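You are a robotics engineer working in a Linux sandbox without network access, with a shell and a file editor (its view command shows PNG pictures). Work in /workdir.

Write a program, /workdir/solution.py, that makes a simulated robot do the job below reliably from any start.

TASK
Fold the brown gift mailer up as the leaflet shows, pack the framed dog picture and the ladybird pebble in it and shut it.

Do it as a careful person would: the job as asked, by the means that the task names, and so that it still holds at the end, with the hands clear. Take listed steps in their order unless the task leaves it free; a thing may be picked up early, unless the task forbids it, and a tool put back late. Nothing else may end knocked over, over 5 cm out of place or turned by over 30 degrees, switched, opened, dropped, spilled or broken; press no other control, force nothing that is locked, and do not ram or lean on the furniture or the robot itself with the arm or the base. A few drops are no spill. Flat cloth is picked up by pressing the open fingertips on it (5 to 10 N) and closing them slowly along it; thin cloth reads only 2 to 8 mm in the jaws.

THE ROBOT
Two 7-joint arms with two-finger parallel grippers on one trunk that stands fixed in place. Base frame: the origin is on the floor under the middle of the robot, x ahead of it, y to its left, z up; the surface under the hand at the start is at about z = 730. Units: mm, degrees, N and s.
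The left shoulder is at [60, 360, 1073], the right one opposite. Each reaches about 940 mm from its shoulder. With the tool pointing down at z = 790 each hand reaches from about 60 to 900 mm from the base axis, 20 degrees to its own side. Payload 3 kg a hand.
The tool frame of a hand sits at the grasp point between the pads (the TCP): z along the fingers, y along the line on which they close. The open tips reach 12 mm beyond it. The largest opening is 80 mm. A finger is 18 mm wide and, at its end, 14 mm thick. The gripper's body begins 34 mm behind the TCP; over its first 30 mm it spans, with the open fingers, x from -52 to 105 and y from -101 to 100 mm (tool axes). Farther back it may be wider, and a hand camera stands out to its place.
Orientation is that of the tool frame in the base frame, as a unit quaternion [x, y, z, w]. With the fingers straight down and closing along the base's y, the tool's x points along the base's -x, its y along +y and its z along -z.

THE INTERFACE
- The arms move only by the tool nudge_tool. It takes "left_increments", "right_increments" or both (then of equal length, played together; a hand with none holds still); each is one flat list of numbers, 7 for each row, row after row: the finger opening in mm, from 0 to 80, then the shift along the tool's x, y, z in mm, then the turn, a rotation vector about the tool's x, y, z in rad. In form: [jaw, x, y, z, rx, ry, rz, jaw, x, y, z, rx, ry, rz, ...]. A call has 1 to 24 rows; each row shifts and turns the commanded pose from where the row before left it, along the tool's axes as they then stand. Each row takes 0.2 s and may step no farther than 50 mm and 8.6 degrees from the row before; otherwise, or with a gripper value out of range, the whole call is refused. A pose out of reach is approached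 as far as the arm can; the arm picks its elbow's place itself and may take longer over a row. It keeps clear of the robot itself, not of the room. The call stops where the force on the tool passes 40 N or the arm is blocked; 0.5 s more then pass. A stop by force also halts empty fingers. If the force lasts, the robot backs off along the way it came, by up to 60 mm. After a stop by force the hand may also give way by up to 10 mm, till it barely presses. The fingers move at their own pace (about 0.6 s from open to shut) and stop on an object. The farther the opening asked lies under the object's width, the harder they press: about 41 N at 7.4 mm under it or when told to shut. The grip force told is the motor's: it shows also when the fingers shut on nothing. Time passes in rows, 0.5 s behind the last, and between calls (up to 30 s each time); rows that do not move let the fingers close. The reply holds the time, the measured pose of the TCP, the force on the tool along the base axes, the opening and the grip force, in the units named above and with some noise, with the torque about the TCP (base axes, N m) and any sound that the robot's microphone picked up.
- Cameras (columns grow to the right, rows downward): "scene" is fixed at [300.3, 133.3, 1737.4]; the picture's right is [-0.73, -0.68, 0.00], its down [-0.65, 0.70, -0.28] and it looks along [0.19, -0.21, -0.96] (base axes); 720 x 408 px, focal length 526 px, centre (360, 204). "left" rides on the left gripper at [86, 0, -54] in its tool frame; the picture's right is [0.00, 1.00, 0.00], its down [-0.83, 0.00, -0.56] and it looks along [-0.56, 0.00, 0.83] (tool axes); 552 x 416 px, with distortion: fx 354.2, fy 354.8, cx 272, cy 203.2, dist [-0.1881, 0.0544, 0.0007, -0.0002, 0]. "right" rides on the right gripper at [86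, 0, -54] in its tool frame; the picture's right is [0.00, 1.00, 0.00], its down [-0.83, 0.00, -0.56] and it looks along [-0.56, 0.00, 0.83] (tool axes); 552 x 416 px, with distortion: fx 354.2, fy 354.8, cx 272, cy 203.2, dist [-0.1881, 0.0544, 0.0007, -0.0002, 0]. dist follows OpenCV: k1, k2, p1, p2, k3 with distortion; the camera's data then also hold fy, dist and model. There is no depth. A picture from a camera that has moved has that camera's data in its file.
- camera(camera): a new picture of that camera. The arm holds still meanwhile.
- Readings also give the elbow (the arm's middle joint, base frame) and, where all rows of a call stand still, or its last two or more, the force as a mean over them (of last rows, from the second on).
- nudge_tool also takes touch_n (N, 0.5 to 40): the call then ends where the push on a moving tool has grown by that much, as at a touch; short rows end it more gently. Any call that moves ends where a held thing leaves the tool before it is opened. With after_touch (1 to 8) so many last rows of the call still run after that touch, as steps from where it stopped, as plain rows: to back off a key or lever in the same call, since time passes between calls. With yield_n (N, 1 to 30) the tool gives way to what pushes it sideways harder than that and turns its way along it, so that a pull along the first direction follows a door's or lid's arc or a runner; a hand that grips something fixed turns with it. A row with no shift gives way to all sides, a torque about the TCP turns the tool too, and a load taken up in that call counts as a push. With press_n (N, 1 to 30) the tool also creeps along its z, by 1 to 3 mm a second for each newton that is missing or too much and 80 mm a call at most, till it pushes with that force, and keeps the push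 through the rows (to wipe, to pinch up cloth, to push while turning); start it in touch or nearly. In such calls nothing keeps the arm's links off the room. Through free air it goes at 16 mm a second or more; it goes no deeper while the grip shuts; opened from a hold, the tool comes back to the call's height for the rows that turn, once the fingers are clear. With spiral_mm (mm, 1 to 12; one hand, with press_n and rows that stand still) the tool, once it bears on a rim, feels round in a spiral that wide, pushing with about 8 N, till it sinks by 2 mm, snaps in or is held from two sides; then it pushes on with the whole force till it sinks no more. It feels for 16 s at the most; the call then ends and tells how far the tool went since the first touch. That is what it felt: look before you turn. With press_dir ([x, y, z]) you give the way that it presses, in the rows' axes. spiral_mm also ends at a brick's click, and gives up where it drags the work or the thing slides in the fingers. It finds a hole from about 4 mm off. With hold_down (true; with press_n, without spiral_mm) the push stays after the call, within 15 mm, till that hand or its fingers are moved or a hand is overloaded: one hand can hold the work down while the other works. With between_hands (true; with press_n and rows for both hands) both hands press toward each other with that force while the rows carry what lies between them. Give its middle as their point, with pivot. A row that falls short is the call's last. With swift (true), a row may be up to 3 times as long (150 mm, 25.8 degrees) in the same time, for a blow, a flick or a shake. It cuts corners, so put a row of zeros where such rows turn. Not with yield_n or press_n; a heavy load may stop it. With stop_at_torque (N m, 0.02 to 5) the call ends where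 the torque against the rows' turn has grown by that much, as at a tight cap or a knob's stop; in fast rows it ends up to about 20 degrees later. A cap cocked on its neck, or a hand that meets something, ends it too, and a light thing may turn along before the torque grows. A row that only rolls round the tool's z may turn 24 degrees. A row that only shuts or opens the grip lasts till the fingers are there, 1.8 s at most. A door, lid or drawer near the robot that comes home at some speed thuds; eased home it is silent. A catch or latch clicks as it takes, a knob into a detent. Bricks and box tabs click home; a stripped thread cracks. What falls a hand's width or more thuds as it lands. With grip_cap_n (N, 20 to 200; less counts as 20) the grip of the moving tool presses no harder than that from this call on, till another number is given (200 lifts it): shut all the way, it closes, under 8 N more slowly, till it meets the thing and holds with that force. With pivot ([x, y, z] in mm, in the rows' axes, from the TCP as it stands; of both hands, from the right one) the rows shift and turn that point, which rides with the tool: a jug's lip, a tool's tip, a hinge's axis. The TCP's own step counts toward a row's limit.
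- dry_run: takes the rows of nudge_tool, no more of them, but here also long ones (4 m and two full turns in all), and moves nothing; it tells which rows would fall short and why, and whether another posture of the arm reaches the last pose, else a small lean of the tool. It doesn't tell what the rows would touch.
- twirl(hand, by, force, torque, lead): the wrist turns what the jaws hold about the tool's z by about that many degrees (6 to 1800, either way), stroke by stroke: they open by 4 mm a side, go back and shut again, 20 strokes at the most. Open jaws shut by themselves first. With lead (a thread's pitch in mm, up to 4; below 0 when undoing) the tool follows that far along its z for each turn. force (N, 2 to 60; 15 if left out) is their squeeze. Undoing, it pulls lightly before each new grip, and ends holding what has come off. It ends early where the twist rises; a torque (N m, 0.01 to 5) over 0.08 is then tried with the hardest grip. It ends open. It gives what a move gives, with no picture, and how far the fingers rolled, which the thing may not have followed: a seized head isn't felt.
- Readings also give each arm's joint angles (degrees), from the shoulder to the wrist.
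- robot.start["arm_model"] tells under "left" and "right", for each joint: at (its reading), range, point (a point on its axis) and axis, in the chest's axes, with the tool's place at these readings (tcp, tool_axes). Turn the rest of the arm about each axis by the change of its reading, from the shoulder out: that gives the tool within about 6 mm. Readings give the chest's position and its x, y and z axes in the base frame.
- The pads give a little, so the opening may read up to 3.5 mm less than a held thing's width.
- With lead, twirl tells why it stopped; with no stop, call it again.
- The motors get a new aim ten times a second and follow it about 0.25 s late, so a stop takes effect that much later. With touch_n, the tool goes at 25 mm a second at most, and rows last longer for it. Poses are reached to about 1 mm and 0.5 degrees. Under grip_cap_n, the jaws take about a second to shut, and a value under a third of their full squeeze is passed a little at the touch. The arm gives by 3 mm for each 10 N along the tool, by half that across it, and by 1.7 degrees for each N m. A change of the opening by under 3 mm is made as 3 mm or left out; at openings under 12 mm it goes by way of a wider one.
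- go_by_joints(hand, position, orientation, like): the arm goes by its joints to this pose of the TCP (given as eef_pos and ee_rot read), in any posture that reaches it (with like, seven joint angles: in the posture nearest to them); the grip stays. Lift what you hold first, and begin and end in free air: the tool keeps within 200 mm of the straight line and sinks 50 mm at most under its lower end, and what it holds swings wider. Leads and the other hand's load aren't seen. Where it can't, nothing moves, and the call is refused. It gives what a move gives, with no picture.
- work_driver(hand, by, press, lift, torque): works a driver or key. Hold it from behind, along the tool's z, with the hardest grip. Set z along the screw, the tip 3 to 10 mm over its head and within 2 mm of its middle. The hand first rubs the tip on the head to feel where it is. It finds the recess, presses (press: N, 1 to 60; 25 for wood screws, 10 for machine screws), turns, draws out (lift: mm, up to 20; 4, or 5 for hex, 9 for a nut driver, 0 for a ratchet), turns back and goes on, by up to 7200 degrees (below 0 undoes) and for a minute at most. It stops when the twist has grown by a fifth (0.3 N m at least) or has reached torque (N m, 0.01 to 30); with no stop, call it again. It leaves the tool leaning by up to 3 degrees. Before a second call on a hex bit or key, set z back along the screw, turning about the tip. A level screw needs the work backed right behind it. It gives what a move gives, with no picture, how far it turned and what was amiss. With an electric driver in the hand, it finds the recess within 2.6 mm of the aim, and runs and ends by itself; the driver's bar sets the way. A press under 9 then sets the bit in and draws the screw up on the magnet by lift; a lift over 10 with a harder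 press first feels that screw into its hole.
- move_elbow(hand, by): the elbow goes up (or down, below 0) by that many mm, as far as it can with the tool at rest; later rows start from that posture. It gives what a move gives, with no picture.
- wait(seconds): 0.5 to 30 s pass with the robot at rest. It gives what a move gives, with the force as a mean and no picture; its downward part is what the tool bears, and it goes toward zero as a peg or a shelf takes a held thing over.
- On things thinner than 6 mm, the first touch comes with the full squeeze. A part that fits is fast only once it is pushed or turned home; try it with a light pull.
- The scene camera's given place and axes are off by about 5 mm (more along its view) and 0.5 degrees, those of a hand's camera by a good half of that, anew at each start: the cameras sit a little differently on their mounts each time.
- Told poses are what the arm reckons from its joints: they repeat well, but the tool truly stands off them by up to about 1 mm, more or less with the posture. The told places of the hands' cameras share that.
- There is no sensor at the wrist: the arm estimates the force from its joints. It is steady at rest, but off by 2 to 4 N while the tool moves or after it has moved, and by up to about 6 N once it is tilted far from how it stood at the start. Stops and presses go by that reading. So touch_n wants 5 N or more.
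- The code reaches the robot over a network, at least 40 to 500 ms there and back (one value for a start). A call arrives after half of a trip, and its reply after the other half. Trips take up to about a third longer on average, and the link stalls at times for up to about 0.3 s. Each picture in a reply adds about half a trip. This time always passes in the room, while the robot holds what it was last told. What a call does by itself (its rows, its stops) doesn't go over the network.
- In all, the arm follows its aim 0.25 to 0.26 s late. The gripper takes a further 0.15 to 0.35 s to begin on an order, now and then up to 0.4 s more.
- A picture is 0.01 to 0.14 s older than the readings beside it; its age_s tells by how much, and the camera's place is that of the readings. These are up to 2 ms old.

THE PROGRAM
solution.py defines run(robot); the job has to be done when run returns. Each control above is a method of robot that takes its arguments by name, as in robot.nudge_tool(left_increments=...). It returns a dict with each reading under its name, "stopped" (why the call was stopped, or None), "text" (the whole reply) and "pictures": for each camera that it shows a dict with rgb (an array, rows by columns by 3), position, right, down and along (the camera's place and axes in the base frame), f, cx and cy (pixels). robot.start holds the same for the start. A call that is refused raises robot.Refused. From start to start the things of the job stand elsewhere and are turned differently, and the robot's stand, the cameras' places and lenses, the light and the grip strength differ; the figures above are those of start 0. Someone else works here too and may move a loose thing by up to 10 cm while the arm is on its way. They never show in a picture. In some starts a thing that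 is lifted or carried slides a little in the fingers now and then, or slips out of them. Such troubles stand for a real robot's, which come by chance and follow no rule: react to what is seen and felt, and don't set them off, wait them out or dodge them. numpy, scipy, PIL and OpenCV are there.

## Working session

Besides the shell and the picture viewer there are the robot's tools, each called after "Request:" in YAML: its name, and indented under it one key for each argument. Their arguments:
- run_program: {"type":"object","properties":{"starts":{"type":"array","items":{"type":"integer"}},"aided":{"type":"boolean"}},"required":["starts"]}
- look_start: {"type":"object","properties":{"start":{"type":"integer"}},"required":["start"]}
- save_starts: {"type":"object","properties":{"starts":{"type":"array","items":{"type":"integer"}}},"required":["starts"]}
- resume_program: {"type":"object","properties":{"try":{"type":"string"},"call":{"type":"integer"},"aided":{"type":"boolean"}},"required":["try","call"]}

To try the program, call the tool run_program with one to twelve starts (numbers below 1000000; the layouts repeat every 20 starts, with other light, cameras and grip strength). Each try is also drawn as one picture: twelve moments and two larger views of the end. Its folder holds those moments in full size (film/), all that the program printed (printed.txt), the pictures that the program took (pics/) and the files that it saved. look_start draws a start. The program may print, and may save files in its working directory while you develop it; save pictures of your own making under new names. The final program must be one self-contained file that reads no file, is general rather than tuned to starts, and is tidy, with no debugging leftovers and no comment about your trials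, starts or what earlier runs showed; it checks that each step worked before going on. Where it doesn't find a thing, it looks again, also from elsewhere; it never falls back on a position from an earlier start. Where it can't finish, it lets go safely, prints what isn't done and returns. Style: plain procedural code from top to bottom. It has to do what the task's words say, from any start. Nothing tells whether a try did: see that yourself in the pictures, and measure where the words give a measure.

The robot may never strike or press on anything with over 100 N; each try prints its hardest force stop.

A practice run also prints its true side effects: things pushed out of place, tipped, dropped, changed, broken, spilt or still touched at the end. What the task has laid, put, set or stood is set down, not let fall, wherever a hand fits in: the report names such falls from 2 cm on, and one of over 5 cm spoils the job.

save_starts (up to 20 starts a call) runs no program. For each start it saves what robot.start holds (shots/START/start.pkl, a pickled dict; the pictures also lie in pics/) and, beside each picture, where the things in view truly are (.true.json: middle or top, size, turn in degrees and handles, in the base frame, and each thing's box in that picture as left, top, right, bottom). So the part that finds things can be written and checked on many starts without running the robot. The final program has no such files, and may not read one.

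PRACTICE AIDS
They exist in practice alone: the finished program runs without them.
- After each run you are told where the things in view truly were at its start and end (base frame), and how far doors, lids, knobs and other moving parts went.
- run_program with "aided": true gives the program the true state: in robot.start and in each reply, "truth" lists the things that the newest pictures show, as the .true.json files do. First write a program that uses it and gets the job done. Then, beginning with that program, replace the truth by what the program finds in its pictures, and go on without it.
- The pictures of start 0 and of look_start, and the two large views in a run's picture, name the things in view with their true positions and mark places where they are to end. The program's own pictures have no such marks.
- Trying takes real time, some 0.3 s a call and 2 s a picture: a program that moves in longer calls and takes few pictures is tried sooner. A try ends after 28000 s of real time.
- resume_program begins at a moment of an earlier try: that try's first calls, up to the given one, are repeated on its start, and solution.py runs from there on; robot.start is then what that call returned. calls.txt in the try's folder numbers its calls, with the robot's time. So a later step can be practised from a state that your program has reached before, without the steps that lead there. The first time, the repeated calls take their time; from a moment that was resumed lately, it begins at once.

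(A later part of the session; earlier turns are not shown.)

```bash
cd /workdir/dev; cat b_see.py
```

```text
# ---------------------------------------------------------------- the mailer's shape
# Box frame: origin under the middle of the base, u to the right, v toward the lid, w up.

def both_sides(half):
    return half + [(-u, v) for u, v in half[::-1]]


def blank():
    """Each panel's parent, a point of its crease, the crease's axis and its outline in the flat blank."""
    panels = {
        'base': (None, (0, 0), U, both_sides([(83, -51.5), (83, 51.5)])),
        'front': ('base', (0, -51.5), -U, both_sides([(81, -110.5), (81, -51.5)])),
        'back': ('base', (0, 51.5), U, both_sides([(81, 51.5), (81, 110.5)])),
        'lid': ('back', (0, 110.5), U, both_sides([(72, 110.5), (72, 210)])),
        'tuck': ('lid', (0, 210), U, both_sides([(67, 210), (67, 243), (62, 256), (49, 261)])),
    }
    for s, side in HAND.items():
        for name, parent, crease, outline in (
                ('front ear', 'front', 80, [(80, -54), (128, -54), (128, -92), (103, -107), (80, -108)]),
                ('back ear', 'back', 80, [(80, 54), (128, 54), (128, 92), (103, 107), (80, 108)]),
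                ('outer', 'base', 83, [(83, -52.5), (142, -52.5), (142, 52.5), (83, 52.5)]),
                ('top', side + ' outer', 142, [(142, -50), (148.6, -50), (148.6, 50), (142, 50)]),
                ('inner', side + ' top', 148.6, [(148.6, -49), (206.5, -46), (206.5, 46), (148.6, 49)]),
                ('wing', 'lid', 72, [(72, 112), (100, 125), (115, 140), (122, 155), (122, 186), (72, 203)])):
            panels[side + ' ' + name] = (parent, (s * crease, 0), -s * V, [(s * u, v) for u, v in outline])
    return panels


PANELS = blank()


def panel_frames(box, folds):
    """For each panel the shift and turn that take it from the flat blank to its place in the room."""
    frames = {None: box_frame(box)}
    for name, (parent, crease, axis, _) in PANELS.items():
        origin, frame = frames[parent]
        R, crease = turn(axis, folds[name]), np.array([*crease, 1.5])
        frames[name] = origin + frame @ (crease - R @ crease), frame @ R
    return frames


def faces(name):
    return [np.array([(u, v, w) for u, v in PANELS[name][3]]) for w in (0.0, 3.0)]


def slabs(box, folds):
    """The corners of each panel in the room."""
    frames = panel_frames(box, folds)
    return [frames[name][0] + np.vstack(faces(name)) @ frames[name][1].T for name in PANELS]


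# ---------------------------------------------------------------- pictures

def view_of(name, picture):
    """A picture without distortion, as tints relative to the table's."""
    K = np.array([[picture['f'], 0, picture['cx']], [0, picture['fy'], picture['cy']], [0, 0, 1]])
    lens = np.array([[picture['f'], 0, 330], [0, picture['f'], 240], [0, 0, 1]])
    grid = cv2.initUndistortRectifyMap(K, np.array(picture['dist'], float), None, lens, (660, 480), cv2.CV_32FC1)
    rgb = cv2.GaussianBlur(np.asarray(picture['rgb'], np.float32), (0, 0), 0.7)
    r, g, b = cv2.split(np.log(cv2.remap(rgb, *grid, cv2.INTER_LINEAR, borderValue=(np.nan,) * 3) + 4))
    light = (r + g + b) / 3
    table = light > np.nanpercentile(light, 60)
    table &= r - b < np.percentile((r - b)[table], 60)
    red, yellow, light = (channel - np.median(channel[table]) for channel in (r - g, g - b, light))
    card = np.clip((red + yellow - 0.24) / 0.1, -1, 1)
    card[(red > 0.6) | (yellow > 0.7) | (red < 0.02) | (light < -2)] = -1
    return dict(name=name, lens=lens, red=red, yellow=yellow, light=light, card=np.nan_to_num(card),
                position=np.array(picture['position'], float),
                axes=np.column_stack([picture[key] for key in ('right', 'down', 'along')]))


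def photo(s):
    return view_of(HAND[s], S['robot'].camera(camera=HAND[s])['pictures'][HAND[s]])


def camera(view, mount=None):
    """Place and axes of a view's camera, corrected for how it sits on its mount."""
    mount = S['mount'][view['name']] if mount is None else mount
    return view['position'] + view['axes'] @ mount[:3], view['axes'] @ cv2.Rodrigues(np.radians(mount[3:]))[0]


def project(view, points, mount=None):
    position, frame = camera(view, mount)
    rays = (points - position) @ frame @ view['lens'].T
    return rays[..., :2] / np.maximum(rays[..., 2:], 20)


def at_height(position, rays, w):
    """Where rays from a position meet the level plane that lies w over the table."""
    return position + rays * (TABLE + w - position[2]) / np.minimum(rays[..., 2:], -1e-3)


def unproject(view, pixels, w):
    position, frame = camera(view)
    return at_height(position, np.c_[pixels, np.ones(len(pixels))] @ np.linalg.inv(view['lens']).T @ frame.T, w)


def sample(image, pixels, outside=np.nan):
    pixels = pixels.astype(np.float32)
    return cv2.remap(image, pixels[..., 0], pixels[..., 1], cv2.INTER_LINEAR, borderValue=outside)


def hull(points):
    return cv2.convexHull(np.asarray(points, np.float32))[:, 0]


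def fill(outlines, shape):
    mask = np.zeros(shape, np.uint8)
    for outline in outlines:
        cv2.fillConvexPoly(mask, np.round(hull(outline) * 16).astype(np.int32), 1, shift=4)
    return mask


def table_grid(cell):
    y, x = np.mgrid[-600:600:cell, 100:950:cell].astype(float)
    return np.dstack([x, y, np.full_like(x, TABLE)])


# ---------------------------------------------------------------- finding the mailer

def search_mailer(views):
    """Set the mailer's rough place from its best match anywhere on the table."""
    cell, half = 4, 90
    grid = table_grid(cell)
    maps = [sample(view['card'], project(view, grid), 0) for view in views]
    best = -np.inf
    x, y, _ = S['box']
    for yaw in range(-180, 180, 4):
        corners = slabs((x, y, yaw), S['folds'])
        match = 0
        for view, seen in zip(views, maps):
            eye = camera(view)[0]
            shadows = [(at_height(eye, points - eye, 0)[:, :2] - (x, y)) / cell + half for points in corners]
            match = match + cv2.filter2D(seen, -1, fill(shadows, (2 * half + 1,) * 2), borderType=cv2.BORDER_CONSTANT)
        if match.max() > best:
            best = match.max()
            set_box(*grid.reshape(-1, 3)[match.argmax(), :2], yaw)


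def scan_fold(views, name, angles):
    """Set a crease to the angle that best explains the card that is seen; where the views don't tell, it keeps its angle."""
    def match(angle):
        corners = slabs(S['box'], {**S['folds'], name: angle})
        seen = sum((fill([project(view, points) for points in corners], view['card'].shape) * view['card']).sum() for view in views)
        return seen - 1.5 * abs(angle - S['folds'][name])

    S['folds'][name] = float(max([S['folds'][name], *angles], key=match))


def silhouette(view):
    """Points along the mailer's outline in a view: their panels, places in the blank, pixels and outward normals."""
    frames = panel_frames(S['box'], S['folds'])
    outlines = [hull(project(view, points)) for points in slabs(S['box'], S['folds'])]
    found = []
    for index, name in enumerate(PANELS):
        origin, frame = frames[name]
        for face in faces(name):
            for a, b in zip(face, np.roll(face, -1, axis=0)):
                steps = int(np.linalg.norm(b - a) / 6)
                places = np.linspace(a, b, steps + 1)[1:-1] if steps else np.empty((0, 3))
                first, last = project(view, origin + np.array([a, b]) @ frame.T)
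                normal = unit([last[1] - first[1], first[0] - last[0]])
                normal *= np.sign(normal @ (first - outlines[index].mean(axis=0)))
                found += [(index, *place, *pixel, *normal) for place, pixel in zip(places, project(view, origin + places @ frame.T))]
    found = np.array(found)
    for outline in outlines:
        sides = np.roll(outline, -1, axis=0) - outline
        for step in (0.1, 5):
            offset = (found[:, 4:6] + step * found[:, 6:])[:, None] - outline
            found = found[(sides[:, 0] * offset[..., 1] < sides[:, 1] * offset[..., 0]).any(axis=1)]
    return found[:, 0].astype(int), found[:, 1:4], found[:, 4:6], found[:, 6:]


def find_edges(view, reach):
    """The card's edges near the outline, as (view, panels, places, pixels, normals), and the share of it that they lie on."""
    panels, places, pixels, normals = silhouette(view)
    offsets = np.arange(-reach - 3, reach + 3.1, 0.5)
    lines = pixels[:, None] + offsets[:, None] * normals[:, None]
    along = normals[:, None, ::-1] * (1, -1)
    warmth = np.mean([sample(view['red'] + view['yellow'], lines + k * along) for k in (-1.5, 0, 1.5)], axis=0)
    windows = np.lib.stride_tricks.sliding_window_view(warmth, 13, axis=1)
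    inside, outside = windows[..., :4].mean(axis=2), windows[..., -4:].mean(axis=2)
    drop = np.nan_to_num(windows[..., 3:6].mean(axis=2) - windows[..., 7:10].mean(axis=2))
    drop *= (inside > 0.24) & (inside < 0.95) & (inside - outside > 0.17) & (outside > -0.25)
    weights = drop ** 2 * (np.abs(np.arange(drop.shape[1]) - drop.argmax(axis=1)[:, None]) <= 3)
    shift = weights @ offsets[6:-6] / (weights.sum(axis=1) + 1e-9)
    good = drop.max(axis=1) > 0.1
    share = np.sum(good & (np.abs(shift) < 1.5)) / max(np.isfinite(warmth).all(axis=1).sum(), 40)
    return (view, panels[good], places[good], (pixels + shift[:, None] * normals)[good], normals[good]), share


def fit_mailer(views, calibrate=False):
    """Refine the mailer's place and creases, and on request the cameras' mounts; returns the share of its outline that is seen."""
    folds = S['folds']
    free = [name for name, (parent, *_) in PANELS.items() if parent and max(folds[name], folds[parent]) > 8 and name not in S['locked']]
    start = np.r_[S['box'], 0, [folds[name] for name in free], np.zeros(12 * calibrate)]
    spread = np.r_[50, 50, 20, 0.5, [3] * len(free), [2.5, 2.5, 3, 0.25, 0.25, 0.25] * 2 * calibrate]

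    def adopt(values):
        set_box(*values[:3])
        folds.update(zip(free, values[4:]))
        if calibrate:
            S['mount'] = dict(zip(HAND.values(), values[-12:].reshape(2, 6)))

    def misfit(values, edges):
        adopt(values)
        frames = panel_frames(S['box'], folds)
        origins, turns = (np.array([frames[name][k] for name in PANELS]) for k in (0, 1))
        gaps = [((project(view, origins[panels] + np.einsum('nij,nj->ni', turns[panels], places)) - pixels) * normals).sum(axis=1)
                for view, panels, places, pixels, normals in edges]
        gaps = np.concatenate(gaps) - values[3]
        return np.r_[np.sign(gaps) * np.sqrt(np.log1p((gaps / softness) ** 2)), (values - start) / spread]

    values = start
    for reach, softness in ((12, 3), (8, 2), (4, 1), (3, 0.7)):
        adopt(values)
        values = least_squares(misfit, values, x_scale=spread, max_nfev=15, args=([find_edges(view, reach)[0] for view in views],)).x
    adopt(values)
    return np.mean([find_edges(view, 3)[1] for view in views])


def table_edge(views):
    """The x of the table's near edge: where the dark of the floor gives way to its light top."""
    grid = table_grid(4)[100:200, :110]
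    light = np.concatenate([sample(view['light'], project(view, grid)) for view in views])
    rise = np.nan_to_num(light[:, 3:] - light[:, :-3]).clip(-1, 1).mean(axis=0)
    return grid[0, rise.argmax(), 0] + 6


# ---------------------------------------------------------------- finding the things

def thing_pixels(view, name):
    """The outlines of the patches that have a thing's colours."""
    if name == 'picture':
        mask = view['red'] < -0.25
    else:
        red = (view['red'] > 0.65).astype(np.uint8)
        mask = (red > 0) | ((view['light'] < -1) & (view['yellow'] < 0.3) & (cv2.dilate(red, np.ones((31, 31))) > 0))
    mask = cv2.morphologyEx(mask.astype(np.uint8), cv2.MORPH_CLOSE, np.ones((3, 3)))
    patches = cv2.findContours(mask, cv2.RETR_EXTERNAL, cv2.CHAIN_APPROX_SIMPLE)[0]
    return [hull(patch[:, 0]) for patch in patches if cv2.contourArea(patch) > 120]


def solid(name):
    """Points that span a thing, its long axis along x."""
    if name == 'picture':
        return np.array([(x, y, w) for x in (-39, 39) for y in (-28, 28) for w in (0, 16)], float)
    return np.array([mix(mix(U, V, around), W, up) * (26, 20, 9.5) + 9.5 * W for around in range(0, 360, 20) for up in (-40, 0, 30, 60)])


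def find_thing(views, name, floor=0):
    """The place (x, y, yaw) of a thing that lies at this height over the table, or None."""
    points = solid(name) + floor * W

    def mismatch(place, view, patch):
        origin, frame = box_frame(place)
        shape = hull(project(view, origin + points @ frame.T))
        common = cv2.intersectConvexConvex(shape, patch)[0]
        return 1 - common / (cv2.contourArea(shape) + cv2.contourArea(patch) - common)

    best, least = None, 0.22
    for view in views:
        for patch in thing_pixels(view, name):
            (x, y), size, _ = cv2.minAreaRect(unproject(view, patch, floor + 9)[:, :2].astype(np.float32))
            if not 0.5 < np.prod(size) / np.prod(np.ptp(points, axis=0)[:2]) < 2:
                continue
            start = min(([x, y, yaw] for yaw in range(0, 180, 10)), key=lambda place: mismatch(place, view, patch))
            fit = minimize(mismatch, start, (view, patch), 'Nelder-Mead',
                           options=dict(initial_simplex=start + 3 * np.eye(4, 3), xatol=0.2, fatol=1e-3))
            if fit.fun < least:
                best, least = fit.x, fit.fun
    return best
```

```bash
cd /workdir/dev; cat c_look.py d_fold.py
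```

```text
# ---------------------------------------------------------------- looking

def lookout(s, back=0, up=0):
    """Waypoint from which a hand's camera sees the mailer from that hand's side."""
    x, y, _ = S['box']
    return tip((s * 225, back, 320 + up), down(s * U, 8), s * U, 80, box=(np.clip(x, 440, 540), np.clip(y, -50, 50), -90))


def retire(*hands):
    """Take empty hands from free air to their lookouts."""
    for s in hands:
        p, R = pose(s)
        if np.linalg.norm(p - lookout(s)[0]) > 120 or np.trace(R.T @ lookout(s)[1]) < 2.9:
            ready(s, lookout(s), 'look')
    go({s: [lookout(s)] for s in hands})


def match_mailer(views, scans):
    """Fit the mailer to the views, first where it should be and then anywhere; tells whether it was found."""
    box, folds = S['box'].copy(), dict(S['folds'])
    for searches in (0, 2):
        for _ in range(searches):
            search_mailer(views)
        share = fit_mailer(views)
        for name, angles in scans.items():
            scan_fold(views, name, angles)
        if (fit_mailer(views) if scans else share) > 0.5:
            return True
        S.update(box=box.copy(), folds=dict(folds))
    return False


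def locate(hands=(1, -1), scans=None):
    """Measure the mailer's place, and the creases in scans among their possible angles, with the cameras of these hands."""
    retire(*hands)
    for back, up in ((0, 0), (90, 40), (-40, 80)):
        if up:
            go({s: [lookout(s, back, up)] for s in hands})
        views = [photo(s) for s in hands]
        if match_mailer(views, scans or {}):
            return views
    raise Trouble('the mailer is not to be seen in the shape that it should have')


def check_fold(name, expected, least, hands=(1, -1), angles=range(0, 121, 6)):
    S['folds'][name] = expected
    locate(hands, {name: angles})
    require(S['folds'][name] > least, 'the %s panel stands at only %.0f degrees' % (name, S['folds'][name]))


def survey():
    """Find the flat mailer, the table's edge and the things; two turns of each hand also tell how its camera sits."""
    for x, w in ((410, 290), (500, 360), (390, 400)):
        go({s: [tip((s * 170, 0, w), -W, -V, 80, box=(x, 0, -90))] for s in HAND})
        views = [photo(s) for s in HAND]
        go({s: [lookout(s, 30, w - 290)] for s in HAND})
        views += [photo(s) for s in HAND]
        search_mailer(views)
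        if fit_mailer(views, calibrate=True) > 0.6:
            S.update(edge=table_edge(views), things={name: find_thing(views, name) for name in THINGS})
            return
    raise Trouble('the flat mailer is not to be seen')


def seek(name):
    """Look for a thing over both halves of the table."""
    for x, out, w in ((430, 280, 300), (520, 170, 300), (400, 380, 260), (560, 330, 240)):
        go({s: [shifted(s, (0, 0, max(0, w - tip_place(s)[2]))), tip((s * out, 0, w), -W, -V, 80, box=(x, 0, -90))] for s in HAND})
        S['things'][name] = find_thing([photo(s) for s in HAND], name)
        if S['things'][name] is not None:
            return retire(*HAND)
    raise Trouble('the %s is not to be seen' % name)


# ---------------------------------------------------------------- carrying the things

def on_thing(s, name, place, w, jaw, pace=45):
    """Waypoint with the jaws across a thing that lies at this place."""
    camera_side = U * np.sign(turn(W, place[2] + 90)[:, 0] @ mix(-V, s * U, 35))
    return tip(THINGS[name]['offset'] * camera_side + w * W, -W, camera_side, jaw, pace, box=place)


def carrier(name):
    if S['things'][name] is None:
        seek(name)
    return 1 if S['things'][name][1] < 0 else -1


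def pick(name):
    """Grip a thing across its width and lift it a little; returns the hand that holds it."""
    for _ in range(4):
        s, place = carrier(name), S['things'][name]
        go({s: [on_thing(s, name, place, 130, 80), on_thing(s, name, place, 85, 80, 25)]})
        seen = S['things'][name] = find_thing([photo(s)], name)
        if seen is not None and np.linalg.norm(seen[:2] - place[:2]) < 15:
            break
    else:
        raise Trouble('the %s is not where it was seen' % name)
    go({s: [on_thing(s, name, seen, 40, 80, 20)]})
    rest(s)
    go({s: [on_thing(s, name, seen, 4.5, 80, 10), on_thing(s, name, seen, 4.5, 0)]})
    S['lifted'][s] = pose(s)[0][2]
    go({s: [shifted(s), shifted(s, 12 * W, 6)]}, carrying=True)
    require(abs(opening(s) - THINGS[name]['width']) < 5, 'the %s is not gripped squarely' % name)
    return s


def free_place(s, name):
    """A place far out on the hand's side of the table that is clear of the blank and of the other thing."""
    origin, frame = box_frame()
    taken = np.vstack([*slabs(S['box'], S['folds']), *[origin + frame @ (u, -175, 0) for u in (-50, 50)]])[:, :2]
    taken = np.vstack([taken, *[place[:2] for other, place in S['things'].items() if other != name and place is not None]])
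    places = [np.array([S['edge'] + back, -s * out, 0]) for out in (395, 430) for back in (180, 230, 130)]
    return max(places, key=lambda place: min(np.linalg.norm(taken - place[:2], axis=1).min(), 95))


def set_aside(name):
    """Move a thing out of the room that the folding needs."""
    carrier(name)
    if abs(S['things'][name][1]) > 375:
        return
    s = pick(name)
    place = free_place(s, name)
    go({s: [on_thing(s, name, place, 18, 0, 15), on_thing(s, name, place, 4.5, 0, 4)]}, carrying=True)
    S['lifted'].clear()
    go({s: [on_thing(s, name, place, 4.5, 80)] * 4 + [on_thing(s, name, place, 85, 80, 25)]})
    S['things'][name] = find_thing([photo(s)], name)
    retire(s)
    require(S['things'][name] is not None and abs(S['things'][name][1]) > 375, 'the %s is not where it was put' % name)


# ---------------------------------------------------------------- the front and back walls

def press(point, z, x, jaw):
    """Waypoints that set both fingertips on flat card and press on it with about 20 N."""
    R = axes(z, x)
    low = (8 * np.sign(-R[2, 0]) if abs(R[2, 0]) > 0.05 else 0, 0)
    return [tip(point + w * W, z, x, jaw, pace, low) for w, pace in ((90, 45), (12, 25), (5, 5), (-5.5, 2))]


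def front_hand():
    """The hand that is best placed for the front wall, and the end of that wall which lies toward it."""
    skew = wrap(S['box'][2] + 90)
    s = int(np.sign(skew)) if abs(skew) > 25 else 1 if S['box'][1] > 0 else -1
    return s, s if abs(skew) < 90 else -s


def lift_front(s, end):
    """Feel for the edge of the flat front wall; returns the waypoints that raise it by the finger's friction."""
    def finger(reach, w, pace, lean=-2):
        return against((end * 50, -51.5 - reach, w), -V, down(-V, lean), end * U, 60, pace, V)

    go({s: [finger(29, 60, 45), finger(29, 14, 20)]})
    rest(s)
    go({s: [finger(29, 6, 4), finger(29, 0, 1.5)]})
    floor = lag(s)[2] - 3
    require(-2.6 < floor < 3, 'the front wall is not felt under the finger')
    go({s: [finger(29, floor + 8, 5), finger(67, floor + 8, 14), finger(67, floor + 3, 3),
            finger(65, floor + 0.7, 1.5), finger(56, floor + 0.7, 1.5)]})
    edge = -lag(s)[1] - 3
    way = [finger(56.5 + edge, floor - 0.6, 2)]
    for a in (0, 1, 3, 7, 12, *range(18, 79, 6)):
        w = 59 * np.sin(np.radians(a))
        lean = np.interp(w, [15, 40], [-2, 12])
        push = np.interp(a + lean, [-2, 13, 44, 72], [4, 5, 4.25, 0])
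        depth = np.interp(a + lean, [40, 72], [0, 10])
        reach = edge + 59 * np.cos(np.radians(a)) - push - depth * np.sin(np.radians(lean))
        way.append(finger(reach, floor - 0.3 + w - depth, 23, lean))
    return way


def fold_front():
    """Crease the front wall well past upright while the other hand holds the base down."""
    locate(scans={'front': range(0, 91, 6)})
    if S['folds']['front'] > 58:
        return
    for _ in range(3):
        s, end = front_hand()
        box = S['box'].copy()
        hold = press((-end * 35, 30, 0), down(V, 30), -V, 70)
        go({s: [against((end * 50, -95, 100), -V, -W, end * U, 60, 45, V)]})
        go({-s: [above(hold[0], 60 * W), hold[0]]})
        if not match_mailer([photo(s)], {}):
            locate()
        if np.abs(S['box'] - box).max() < 6:
            break
        retire(*HAND)
    hold = press((-end * 35, 30, 0), down(V, 30), -V, 70)
    go({-s: hold})
    hinge, start = np.array([end * 50, -51.5, 1.5]), S['folds']['front']
    if start < 20:
        way = lift_front(s, end)
    else:
        way = sweep(hinge, -V, W, 53, np.linspace(start - 8, 80, 6), down(-V, 12), end * U, 60, V)
        way = [above(way[0], (0, -25, 60)), above(way[0], -25 * V, 20)] + way
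    go({s: way + sweep(hinge, -V, W, 48, (90, 100, 110, 120, 128, 134), down(-V, 12), end * U, 60, V)})
    pause(12)
    go({s: [shifted(s, (0, -20, 25), 12), shifted(s, (0, -45, 50), 20), shifted(s, (0, -45, 110))]})
    go({-s: [above(hold[1], 0 * W, 6), hold[0]]})
    check_fold('front', 75, 58, (-s, s))


def pinch(end, jaw=0, pace=45, up=0, lean=0, back=0):
    """Waypoint with the jaws astride the upright front wall, which is raised by up and leans forward."""
    z = down(-V, lean)
    return tip(end * 40 * U + (back - 51.5) * V + (1.5 + up) * W - 22.5 * z, z, end * U, jaw, pace)


def holds_card(s):
    return 1.2 < opening(s) < 5.5


def grab_front(s, end):
    go({s: [pinch(end, 60, 45, 130, back=-8), pinch(end, 60, 30, 50, back=-8)]})
    rest(s)
    go({s: [pinch(end, 60, 15, back=-8), pinch(end, 60), pinch(end)]})
    go({s: [pinch(end)]})
    require(holds_card(s), 'the front wall is not between the fingers')


def work_place():
    """Where the mailer is in easy reach of both hands; the flat blank stays near the edge, clear of what stands at the back."""
    x = max(440, S['edge'] + 80)
    return np.array([x if S['folds']['back'] > 50 else min(x, S['edge'] + 150), 0, -90])


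def place_mailer():
    """Draw the mailer to the work place by its front wall."""
    for _ in range(5):
        start = S['box'].copy()
        change = work_place() - start
        change[2] = wrap(change[2])
        if np.abs(change[:2]).max() < 10 and abs(change[2]) < 3:
            return
        strokes = np.ceil(abs(change[2]) / 75)
        change[2] /= max(strokes, 1)
        s, end = front_hand()
        grab_front(s, end)
        way = []
        for part in np.linspace(0, 1, 9):
            set_box(*start + part * change)
            way.append(pinch(end, 0, 12, 1))
        go({s: way + [pinch(end)] + [pinch(end, 60)] * 4 + [pinch(end, 60, 20, 50, back=-8), pinch(end, 60, 45, 130, back=-8)]})
        locate((s, -s), {'front': range(60, 91, 5)})
    raise Trouble('the mailer does not stay at the work place')


def on_tuck(s, crease, a, jaw=0, pace=50, aside=0):
    """Waypoint with the jaws astride the side of the tuck flap, the lid rising at a degrees from the back crease."""
    along = mix(V, W, min(a, 105))
    z = -mix(s * U, along, 30)
    ahead = mix(V, W, min(a, 105) + 90) * (jaw / 2 if a > 105 else 0)
    return tip(crease + 180 * mix(V, W, a) + ahead + s * 52 * U + (12 - aside) * z, z, -along, jaw, pace)


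def fold_back(s=-1):
    """Lift the blank so that the hand s can take the tuck flap, and crease the back wall with the lid as a lever."""
    locate(scans={'back': range(0, 91, 6)})
    if S['folds']['back'] > 60:
        return
    place_mailer()
    front, back = -51.5 * V + 1.5 * W, 51.5 * V + 1.5 * W
    tilts = np.linspace(-19, 22, 16)
    grips = np.linspace((0, 211 - max(0, S['box'][0] - 410), 146), (0, 211, 107.5), 16)
    creases = [grip - 180 * mix(V, W, t) for grip, t in zip(grips, tilts)]
    edges = [crease - 103 * mix(V, W, t) - front for crease, t in zip(creases, tilts)]
    carry = [pinch(-s, 0, 50, edge[2], lean, edge[1]) for edge, lean in zip(edges, np.linspace(25, 12, 16))]
    ready(s, above(on_tuck(s, creases[0], tilts[0], 80, 45, 90), 50 * W), 'tuck')
    go({s: [on_tuck(s, creases[0], tilts[0], 80, 45, 70)]})
    grab_front(-s, -s)
    S['lifted'][-s] = pose(-s)[0][2]
    go({-s: [carry[0][:3] + (15,)]}, carrying=True)
    pause(1)
    go({s: [on_tuck(s, creases[0], tilts[0], 80, 15), on_tuck(s, creases[0], tilts[0])]})
    go({s: [shifted(s)]})
    require(holds_card(s) and holds_card(-s), 'the blank is not held by its front wall and its tuck flap')
    go({-s: carry[1:] + [pinch(-s, 60, lean=12)], s: [on_tuck(s, crease, t) for crease, t in zip(creases[1:], tilts[1:])]})
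    S['lifted'].clear()

    z = down(-V, 10)
    tilts = np.linspace(22, 0, 10)
    hold = [tip(front - s * 45 * U + 46 * mix(V, W, t) + 1.5 * W, z, -V, 70, 50, (8, 0)) for t in tilts]
    creases = [front + 103 * mix(V, W, t) for t in tilts]
    go({-s: [pinch(-s, 60, 20, 80, 12), tip((-s * 45, -9, 100), z, -V, 70), tip((-s * 45, -9, 30), z, -V, 70, 15)]})
    go({-s: hold + press((-s * 45, -5.5, 0), z, -V, 70)[3:],
        s: [on_tuck(s, crease, np.degrees(np.arcsin((107.5 - crease[2]) / 180))) for crease in creases]})
    go({s: [on_tuck(s, back, a) for a in (*range(40, 76, 5), *range(70, 39, -5))]})
    require(holds_card(s), 'the tuck flap has left the fingers')

    hold = press((-s * 180, 0, 0), -W, -s * U, 60)
    go({-s: [shifted(-s, (0, -10, 110), 25)]})
    ready(-s, above(hold[0], 20 * W), 'top')
    go({-s: hold})
    go({s: [on_tuck(s, back, a, 0 if a <= 105 else 30) for a in range(45, 146, 5)]})
    pause(12)
    go({s: [on_tuck(s, back, a, 30) for a in range(140, 79, -5)] + [on_tuck(s, back, 80, 80)]})
    go({s: [on_tuck(s, back, 80, 80, 20, 130)]})
    go({-s: [above(hold[1], 0 * W, 6), hold[0]]})
    check_fold('back', 80, 60)
```

```bash
cd /workdir/dev; cat e_side.py f_pack.py g_run.py z_dev.py
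```

```text
# ---------------------------------------------------------------- the ears and the side walls

def on_front(s, jaw=0, pace=45, lift=0):
    """Waypoint with the jaws astride the front wall near its end, the hand leaning out of the other's way."""
    up = mix(-V, W, 88.5)
    return tip(s * 54 * U - 51.5 * V + (1.5 + lift) * W + 39 * up, -mix(up, s * U, 22), s * U, jaw, pace)


def over_front(s):
    return tip((s * 90, -62, 125), down(-V, 5), s * U, 44)


def hold_front(s):
    """Hold the mailer down by its front wall, and see with the other hand where that has left it."""
    go({s: [over_front(s)]})
    ready(s, over_front(s), 'wall')
    go({s: [above(on_front(s, 44), (0, -10, 45), 25)]})
    rest(s)
    go({s: [above(on_front(s, 44), (0, -8, 0), 15), on_front(s, 44), on_front(s)]})
    go({s: [on_front(s, 0, 2, -4)]})
    require(holds_card(s), 'the front wall is not between the fingers')
    S['folds']['front'] = 88.5
    locate([-s])


def drop_front(s):
    go({s: [shifted(s, 4 * W, 3)] + [shifted(s, 4 * W, jaw=44)] * 4 + [above(on_front(s, 44), (0, -10, 45), 20), over_front(s),
                                                                      tip((s * 230, -30, 150), -W, s * U, 44)]})


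def round_ear(s, end, fold, wall, height, z, x, jaw, finger):
    """Waypoint at which a finger pushes an ear of the front (end -1) or back (end 1) wall round its crease."""
    up, inward = mix(end * V, W, wall), mix(end * V, W, wall + 90)
    return sweep(s * 80 * U + end * 51.5 * V + 1.5 * W + height * up, s * U, inward, 37, [fold], z, x, jaw, finger, 14)[0]


def fold_front_ear(s):
    way = [round_ear(s, -1, fold, 88.5, 24, -W, -V, 80, -s * U) for fold in range(-40, 161, 20)]
    ready(s, above(way[0], 100 * W), 'side')
    go({s: [above(way[0], 30 * W)]})
    rest(s)
    go({s: way})
    pause(3)
    go({s: [shifted(s, (0, 18, 8), 10), shifted(s, (0, 18, 70), 25), shifted(s, (s * 80, 0, 110))]})


def fold_back_ear(s):
    """The hand first reaches in low, under the lid's wing, and then finishes the fold from above."""
    wall = np.clip(S['folds']['back'], 74, 82)
    way = [round_ear(s, 1, fold, wall + 8 * np.cos(np.radians(fold)), 19, down(s * U, 50), W, np.interp(fold, [0, 60], [56, 14]), V)
           for fold in range(-36, 97, 12)]
    go({s: [above(way[0], (s * 70, -30, 70)), above(way[0], (s * 45, 0, 5), 30)]})
    rest(s)
    go({s: way})
    pause(3)
    go({s: [shifted(s, (s * 80, 0, 10), 20), shifted(s, (s * 110, -10, 70))]})
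    way = [round_ear(s, 1, fold, 80 + 13 * np.cos(np.radians(fold)), 30, down(-V, 14), -V, 80, -s * U) for fold in range(40, 161, 12)]
    go({s: [tip((s * 220, 10, 80), -W, -V, 80), above(way[0], (s * 30, 0, 5), 30)]})
    rest(s)
    go({s: way})
    pause(3)
    go({s: [shifted(s, (0, -22, 12), 10), shifted(s, (0, -35, 70), 25), tip((s * 190, -10, 150), -W, -V, 80)]})


def fold_ears(s):
    ears = [HAND[s] + ' front ear', HAND[s] + ' back ear']
    locate()
    place_mailer()
    hold_front(-s)
    fold_front_ear(s)
    fold_back_ear(s)
    drop_front(-s)
    S['folds'].update(dict.fromkeys(ears, 92.0), front=80.0)
    locate(scans={'back': range(55, 91, 5), 'front': range(65, 91, 5), **dict.fromkeys(ears, range(0, 91, 10))})
    require(min(S['folds'][ear] for ear in ears) > 65, 'an ear on the %s still stands out' % HAND[s])


def under_side(s, a, pace=23):
    """Waypoint with the outer finger's pad under the end of the side panel, raised by a degrees."""
    z = down(s * U, np.interp(a, [50, 85], [33, 5]))
    return sweep(s * 83 * U - 14 * V + 1.5 * W, s * U, W, 113, [a], z, -V, np.interp(a, [25, 55], [80, 20]), s * U, pace)[0]


def behind_side(s, a):
    """Waypoint with the inner finger's back against the end of the side panel, raised by a degrees."""
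    z = down(s * U, np.interp(a, [45, 85], [20, 0]))
    return against(s * 83 * U - 14 * V + 1.5 * W + 125.5 * mix(s * U, W, a) + 11 * z, s * U, z, -V, 80, 23, -s * U)


def over_side(s, fold, jaw):
    """Waypoint with the inner finger on the inner wall, which is folded over the upright outer wall."""
    crease = s * 83 * U + np.interp(fold, [90, 120], [-14, -1]) * V + 60.5 * W + 7 * mix(W, -s * U, fold / 2)
    radius = 42 + 6 * np.clip(4 * np.cos(np.radians(fold)), -1, 1)
    return sweep(crease, W, -s * U, radius, [fold], -W, -V, jaw, -s * U, 8)[0]


def astride_side(s, jaw, w, pace=4):
    """Waypoint with the jaws astride the side wall, the outer finger at its outer face."""
    return tip((s * (84.7 - jaw / 2), -1, w), -W, -V, jaw, pace)


def raise_side(s, lift):
    """While the other hand lifts the mailer, slip a finger under the side panel, and crease that upward."""
    first, held = under_side(s, 6), S['aim'][-s]
    ready(s, above(first, (s * 25, 0, 110)), 'side')
    S['lifted'][-s] = pose(-s)[0][2]
    go({-s: [above(held, (lift + 4) * W, 12)], s: [above(first, (s * 25, 0, 70)), above(first, (s * 25, 0, 10), 25)]}, carrying=True)
    rest(s)
    go({s: [above(first, (s * 12, 0, 0), 6), under_side(s, 6, 6)]}, carrying=True)
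    go({-s: [above(held, 14 * W, 12), above(held, 0 * W, 3)]}, carrying=True)
    S['lifted'].clear()
    require(holds_card(-s), 'the front wall has left the fingers')
    go({s: [under_side(s, a) for a in (*range(10, 89, 6), *range(80, 31, -8))] + [above(under_side(s, 32), (s * 30, 0, -5), 15)]})
    go({s: [shifted(s, (s * 20, 0, 110), jaw=80)]})


def right_back(s):
    """Push the back wall upright again by the top of the lid."""
    way = sweep(s * 45 * U + 51.5 * V + 1.5 * W, V, W, 174, range(54, 95, 5), -W, -V, 0, U)
    go({s: [shifted(s, (0, 0, 240 - tip_place(s)[2])), tip((s * 90, 170, 240), -W, -V, 0), above(way[0], (0, 15, 20))] + way
        + [way[-1], way[-4], above(way[-5], (0, 10, 70), 25), tip((s * 240, 20, 240), -W, -V, 80)]})
    S['folds']['back'] = 81.0


def close_side(s):
    """Stand the outer wall up, roll the inner wall over the ears and press its tab into the slot."""
    first = behind_side(s, 34)
    ready(s, above(first, (s * 40, 0, 100)), 'side')
    go({s: [above(first, (s * 40, 0, 0), 25)]})
    rest(s)
    way = [behind_side(s, a) for a in range(34, 91, 8)] + [over_side(s, fold, 80) for fold in range(10, 121, 10)]
    way += [over_side(s, 120, jaw) for jaw in (70, 60, 50, 42, 42)]
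    way += [astride_side(s, jaw, w) for jaw, w in ((39, 35), (36, 25), (32, 21), (32, 21))]
    S['heard'] = ''
    go({s: way})
    go({s: [astride_side(s, jaw, w, 0.5) for jaw, w in ((26, 22), (20, 23.5), (16, 25), (12.5, 26.5), (9.4, 28))]})
    for jaw in (9.4, 9.2, 9.7, 9.0, 9.4):
        go({s: [astride_side(s, 13, 19.5, 2)] * 2 + [astride_side(s, jaw, 19.5)] * 5 + [astride_side(s, jaw, 10, 1.5)] * 4})
        if 'click' in S['heard']:
            break
    go({s: [astride_side(s, 9.4, 19.5, 3)] + [tip((s * 80, -1, 20), -W, -V, 40)] * 2
        + [tip((s * 84, -12, 90), -W, -V, 40, 15), tip((s * 190, -10, 150), -W, -V, 80)]})
    require('click' in S['heard'], 'the tab of the %s side did not click into its slot' % HAND[s])


def fold_side(s):
    outer, top, inner = (HAND[s] + part for part in (' outer', ' top', ' inner'))
    first = not S['locked']
    locate(scans={outer: range(0, 91, 6)})
    place_mailer()
    hold_front(-s)
    if S['folds'][outer] < 36:
        raise_side(s, 60 if first else 40)
        if first:
            right_back(s)
        check_fold(outer, 46, 36, [s], range(0, 91, 6))
    close_side(s)
    walls = dict.fromkeys([outer, top, inner, HAND[s] + ' front ear', HAND[s] + ' back ear', 'front', 'back'], 89.5)
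    S['folds'].update(walls)
    S['locked'].update(walls)
    drop_front(-s)


# ---------------------------------------------------------------- packing

def pack(name):
    width, u, w = (THINGS[name][key] for key in ('width', 'u', 'w'))
    locate()
    s = pick(name)
    out = max(0, 240 - s * tip_place(s)[0])
    go({s: [shifted(s, (s * out, 0, 15), 20), tip((s * 240, -10, 45), -W, -V, 0, 25), tip((s * 160, -10, 85), -W, -V, 0, 25)]},
       carrying=True)
    photo(s)
    S['lifted'][s] = TABLE + w + 12
    go({s: [tip((u, -10, 85), -W, -V, 0, 25), tip((u, -10, 30), -W, -V, 0, 14), tip((u, -10, w), -W, -V, 0, 4)]}, carrying=True)
    S['lifted'].clear()
    u -= np.sign(u) * 2.5
    go({s: [tip((u, -10, w), -W, -V, width + 6)] * 5 + [tip((u, -12, 90), -W, -V, width + 6, 15), tip((u, 0, 130), -W, -V, 80)]})
    S['things'][name] = find_thing([photo(s)], name, 3)
    go({s: [tip((s * 230, -12, 140), -W, -V, 80)]})


# ---------------------------------------------------------------- shutting

def on_rim(s, w, pace=45):
    """Waypoint with both fingertips on the front wall's upper edge."""
    return tip((s * 24, -52.5, w), down(-V, 8), -V, 70, pace)


def hold_rim(s):
    ready(s, tip((s * 200, -40, 130), -W, -V, 70), 'side')
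    go({s: [on_rim(s, 100), on_rim(s, 70, 15)]})
    rest(s)
    go({s: [on_rim(s, 62, 4), on_rim(s, 53, 2)]})
    require(3.5 < lag(s)[2] < 11, 'the fingers do not bear on the front wall')


def leave_rim(s):
    go({s: [on_rim(s, 63, 3), on_rim(s, 100, 20), tip((s * 230, -50, 130), -W, -V, 70)]})


def by_tuck(s, fold, jaw=0, pace=6, aside=0):
    """Waypoint with the jaws astride the side of the tuck flap, which is folded forward from the upright lid."""
    along = mix(W, -V, fold)
    z = -mix(s * U, along, 11)
    return tip(50.5 * V + 159.5 * W + 31 * along + s * (48 + aside) * U, z, along, jaw, pace)


def fold_tuck(s=1):
    locate(scans={'tuck': range(0, 91, 6)})
    start = S['folds']['tuck']
    if start > 45:
        return
    hold_rim(-s)
    ready(s, by_tuck(s, 2, 60, 45, 170), 'level')
    go({s: [by_tuck(s, start, 60, 45, 90), by_tuck(s, start, 60, 45, 45)]})
    rest(s)
    go({s: [by_tuck(s, start, 60, 15), by_tuck(s, start)]})
    go({s: [shifted(s)]})
    require(holds_card(s), 'the tuck flap is not between the fingers')
    go({s: [by_tuck(s, fold) for fold in np.linspace(start, 110, 19)]})
    pause(4)
    go({s: [by_tuck(s, fold) for fold in range(104, 61, -6)] + [by_tuck(s, 62, 40)] * 4
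        + [by_tuck(s, 62, 40, 15, 45), by_tuck(s, 30, 60, 45, 110), by_tuck(s, 2, 60, 45, 170)]})
    leave_rim(-s)
    check_fold('tuck', 60, 45)


def by_wing(s, fold, jaw=60, pace=14):
    """Waypoint at which the front finger of a level hand pushes a wing round its crease."""
    return sweep(s * 72 * U + 51.5 * V + 108 * W, s * U, -V, 38, [fold], -s * U, W, jaw, -V, pace)[0]


def astride_wing(s, jaw, pace=5):
    """Waypoint with the jaws round the lid and its folded wing."""
    return tip((s * 35, 53 - jaw / 2, 108), -s * U, W, jaw, pace)


def fold_wing(s):
    locate()
    hold_rim(-s)
    first = by_wing(s, -20)
    ready(s, above(first, (s * 110, 0, 80)), 'level')
    go({s: [above(first, (s * 70, 0, 30)), above(first, (s * 30, 0, 0), 25)]})
    rest(s)
    go({s: [by_wing(s, fold) for fold in range(-20, 141, 10)]})
    go({s: [by_wing(s, 140, jaw) for jaw in (52, 44, 36, 30, 30)] + [astride_wing(s, jaw) for jaw in (26, 22, 18, 14, 14)]})
    pause(3)
    go({s: [astride_wing(s, jaw) for jaw in (18, 22, 22, 22)] + [above(astride_wing(s, 22), (s * 55, 0, 0), 8),
                                                                above(astride_wing(s, 22), (s * 170, 0, 60))]})
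    leave_rim(-s)
    check_fold(HAND[s] + ' wing', 95, 75)


def behind_box(s, gap, w=42, u=0, pace=45):
    """Waypoint with both fingertips behind the back wall, the wrist leaning back and to its own side."""
    z = -mix(mix(W, s * U, 28), V, 40)
    return tip((s * u, 53.5 + gap, w), z, V, 56, pace, (-9, 0))


def on_lid(s, point, pace=8):
    """Waypoint with the shut fingers' rear corner at a point, turned so that the palm reaches over the lid."""
    return tip(np.asarray(point) - s * 22 * U, -W, mix(-V, s * U, 30), 0, pace, (-8, -s * 12))


def shut_lid(s=1):
    """Draw the lid down by the tuck flap, guide that inside the front wall and press the lid home, against the other hand."""
    locate(scans={'lid': range(0, 91, 6), 'tuck': range(40, 101, 6)})
    start = S['folds']['lid']
    way = []
    for lid, tuck in ((3, min(S['folds']['tuck'], 80)), (8, 85), (20, 94), (42, 96), (50, 104), (56, 111), (61, 110), (65, 107)):
        lid = max(lid, min(start, 50))
        way.append(on_lid(s, 52.5 * V + 60.5 * W + 99.5 * mix(W, -V, lid) + 40 * mix(W, -V, lid + tuck)
                          + 1.5 * mix(W, -V, lid + tuck - 90)))
    ready(-s, behind_box(-s, 25, 150, 200), 'behind')
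    ready(s, tip((s * 150, -60, 240), -W, mix(-V, s * U, 30), 0), 'side')
    go({s: [tip((s * 10, -60, 215), -W, mix(-V, s * U, 30), 0), above(way[0], 35 * W), above(way[0], 8 * W, 15)]})
    rest(s)
    go({s: way[:4]})
    go({-s: [behind_box(-s, 25, 70, 80), behind_box(-s, 20)]})
    rest(-s)
    go({-s: [behind_box(-s, 0, pace=5)]})
    go({s: way[4:] + [on_lid(s, (0, -56, 62), 4), on_lid(s, (0, -57, 52), 4), on_lid(s, (0, -65, 22), 5), on_lid(s, (0, -65, 13), 2)]})
    pause(3)
    go({s: [on_lid(s, (0, -67, 25), 3), on_lid(s, (0, -75, 110), 20), tip((s * 200, -40, 160), -W, -V, 80)]})
    go({-s: [behind_box(-s, 20, pace=8), behind_box(-s, 25, 130, 60), behind_box(-s, 25, 150, 200)]})
    S['folds'].update(lid=90.0, tuck=90.0)
    locate(scans={'lid': range(0, 91, 3), 'tuck': range(40, 101, 6)})
    require(S['folds']['lid'] > 84 and S['folds']['tuck'] > 75, 'the lid is not shut')


# ---------------------------------------------------------------- the job

def let_go():
    """Set down what is lifted, open the fingers and back away."""
    for s, z in S['lifted'].items():
        drop = pose(s)[0][2] - z
        if opening(s) > 1.2 and drop > 2:
            try:
                go({s: [shifted(s, -drop * W, 10)]}, touch_n=8)
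            except Trouble:
                pass
    S['lifted'].clear()
    for s in HAND:
        p, R = pose(s)
        if p[2] < TABLE + 260:
            rest(s)
            jaw = min(80, max(opening(s) + 10, 30))
            for waypoints in ([(p + W, R, jaw, 45)] * 4 + [(p - 60 * R[:, 2], R, jaw, 12)], [(p - 60 * R[:, 2] + 70 * W, R, jaw, 20)]):
                try:
                    go({s: waypoints})
                except Trouble:
                    pass


def steps():
    return [('find the mailer', survey),
            *[('move the %s aside' % name, set_aside, name) for name in THINGS],
            ('fold the front wall', fold_front),
            ('fold the back wall', fold_back),
            *[('fold the %s ears' % HAND[s], fold_ears, s) for s in (1, -1)],
            *[('lock the %s side' % HAND[s], fold_side, s) for s in (-1, 1)],
            *[('pack the %s' % name, pack, name) for name in THINGS],
            ('fold the tuck flap', fold_tuck),
            *[('fold the %s wing' % HAND[s], fold_wing, s) for s in (1, -1)],
            ('shut the lid', shut_lid)]


def run(robot):
    begin(robot)
    left = steps()
    tries = 0
    while left and tries < 4:
        what, step, *arguments = left[0]
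        try:
            step(*arguments)
            left, tries = left[1:], 0
        except Trouble as trouble:
            print('Could not %s: %s' % (what, trouble))
            let_go()
            tries += 1
    print('Not done: ' + ', '.join(step[0] for step in left) if left else 'The mailer is folded, packed and shut.')


# ================================================================ development wrapper
import pickle, traceback, time as _time
np.set_printoptions(precision=1, suppress=True, linewidth=200)
LOG=[]; TRACE=open('trace.txt','w'); DEV=dict(first=0,last=99,tries=2,setup=None)
def _truth_of(r):
    t=r.get('truth') or []
    return t.get('things',t) if isinstance(t,dict) else t
def _short(n): return n.replace('brown gift mailer ','').replace('left ','L').replace('right ','R').replace('lid wing','wing').replace('wall top','top').replace(' wall','').replace(' flap','').replace(' ','')
def _tstr(t):
    T={x['name']:x for x in t}; m=T.get('brown gift mailer')
    return ('T%s y%.0f t%d '%([int(v) for v in m['centre']],m['yaw'],m['tilt']) if m else 'T? ')+' '.join('%s=%.0f'%(_short(n),x['now']) for n,x in sorted(T.items()) if 'now' in x and abs(x['now'])>2.5)+''.join(' %s%s/%.0f/%s'%(k,[int(v) for v in x['centre']],x['yaw'],x.get('tilt')) for n,x in T.items() for k in ('dog','pebble') if k in n)
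def _where(): return '>'.join('%s:%d'%(f.name,f.lineno) for f in traceback.extract_stack() if f.filename.endswith('solution.py') and f.name not in ('run','_where','call','_run','<module>','go','locate_','note'))
def note(*a): print(*a,file=TRACE,flush=True)
class Spy:
    def __init__(s,r): s.r=r; s.Refused=r.Refused; s.start=r.start; s.n=0; s.truth=[]
    def __getattr__(s,k):
        def call(**kw):
            s.n+=1
            try: r=getattr(s.r,k)(**kw)
            except s.Refused as e: note('#%d'%s.n,k,_where(),'REFUSED',str(e)[:300]); raise
            if k=='camera':
                s.truth=_truth_of(r)
                LOG.append(dict(n=s.n,cam=kw['camera'],truth=s.truth,where=_where(),**{q:pickle.loads(pickle.dumps(S[q])) for q in ('box','folds','locked','mount','things')},**{q:S['reply'][q] for q in S['reply'] if q=='time' or 'eef' in q or 'ee_rot' in q or 'opening' in q}))
                pickle.dump(LOG,open('log.pkl','wb')); note('#%d'%s.n,'cam',kw['camera'],_where(),_tstr(s.truth))
            else:
                M=box_frame()[1]; hs=[h for h in (1,-1) if HAND[h]+'_increments' in kw or kw.get('hand')==HAND[h]]; out=''
                for h in hs:
                    n=HAND[h]; p=np.array(r[n+'_eef_pos']); R=Rotation.from_quat(r[n+'_ee_rot']).as_matrix()
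                    out+=' |%s tip%s F%s o%.1f g%.0f q%s'%(n[0],to_box(p+12*R[:,2]),np.round(M.T@r[n+'_ft_force']).astype(int),r[n+'_opening'],r[n+'_grasp_force'],np.round(r[n+'_joint angles']).astype(int))
                snd=[l[l.index('heard'):][:60] for l in r['text'].split('\n') if 'heard' in l]
                note('#%d'%s.n,'t%.0f'%r['time'],k[:5],_where(),re.sub(r'\s+',' ',out),'STOP '+r['stopped'][:140] if r['stopped'] else '',*snd,'||',_tstr(_truth_of(r)) if _truth_of(r) else '')
            return r
        return call
_fit=fit_mailer
def fit_mailer(views,calibrate=False):
    q=_fit(views,calibrate)
    note('   fit %.2f'%q,S['box'],' '.join('%s=%.0f'%(_short(n),a) for n,a in S['folds'].items() if abs(a)>2.5 and n not in S['locked']),S['mount'] if calibrate else '')
    return q
_find=find_thing
def find_thing(views,name,floor=0):
    p=_find(views,name,floor); note('   thing',name,p); return p
def run(robot):
    begin(robot); S['robot']=spy=Spy(robot)
    if DEV['setup']: DEV['setup']()
    for k,(what,step,*arguments) in enumerate(steps()):
        if not DEV['first']<=k<=DEV['last']: continue
        note('==',k,what,'from call',spy.n); pickle.dump({q:S[q] for q in S if q not in ('robot','reply','aim')},open('state%d.pkl'%k,'wb'))
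        for tries in range(DEV['tries']):
            try: step(*arguments); break
            except Trouble as e:
                msg=['TROUBLE',k,what,'call',spy.n,str(e)[:130],[f'{f.name}:{f.lineno}' for f in traceback.extract_tb(e.__traceback__)][1:-1]]
                print(*msg); note(*msg); spy.camera(camera='scene'); let_go()
        else: print('GAVE UP'); return
    print('END t',S['reply']['time']); spy.camera(camera='scene')
```

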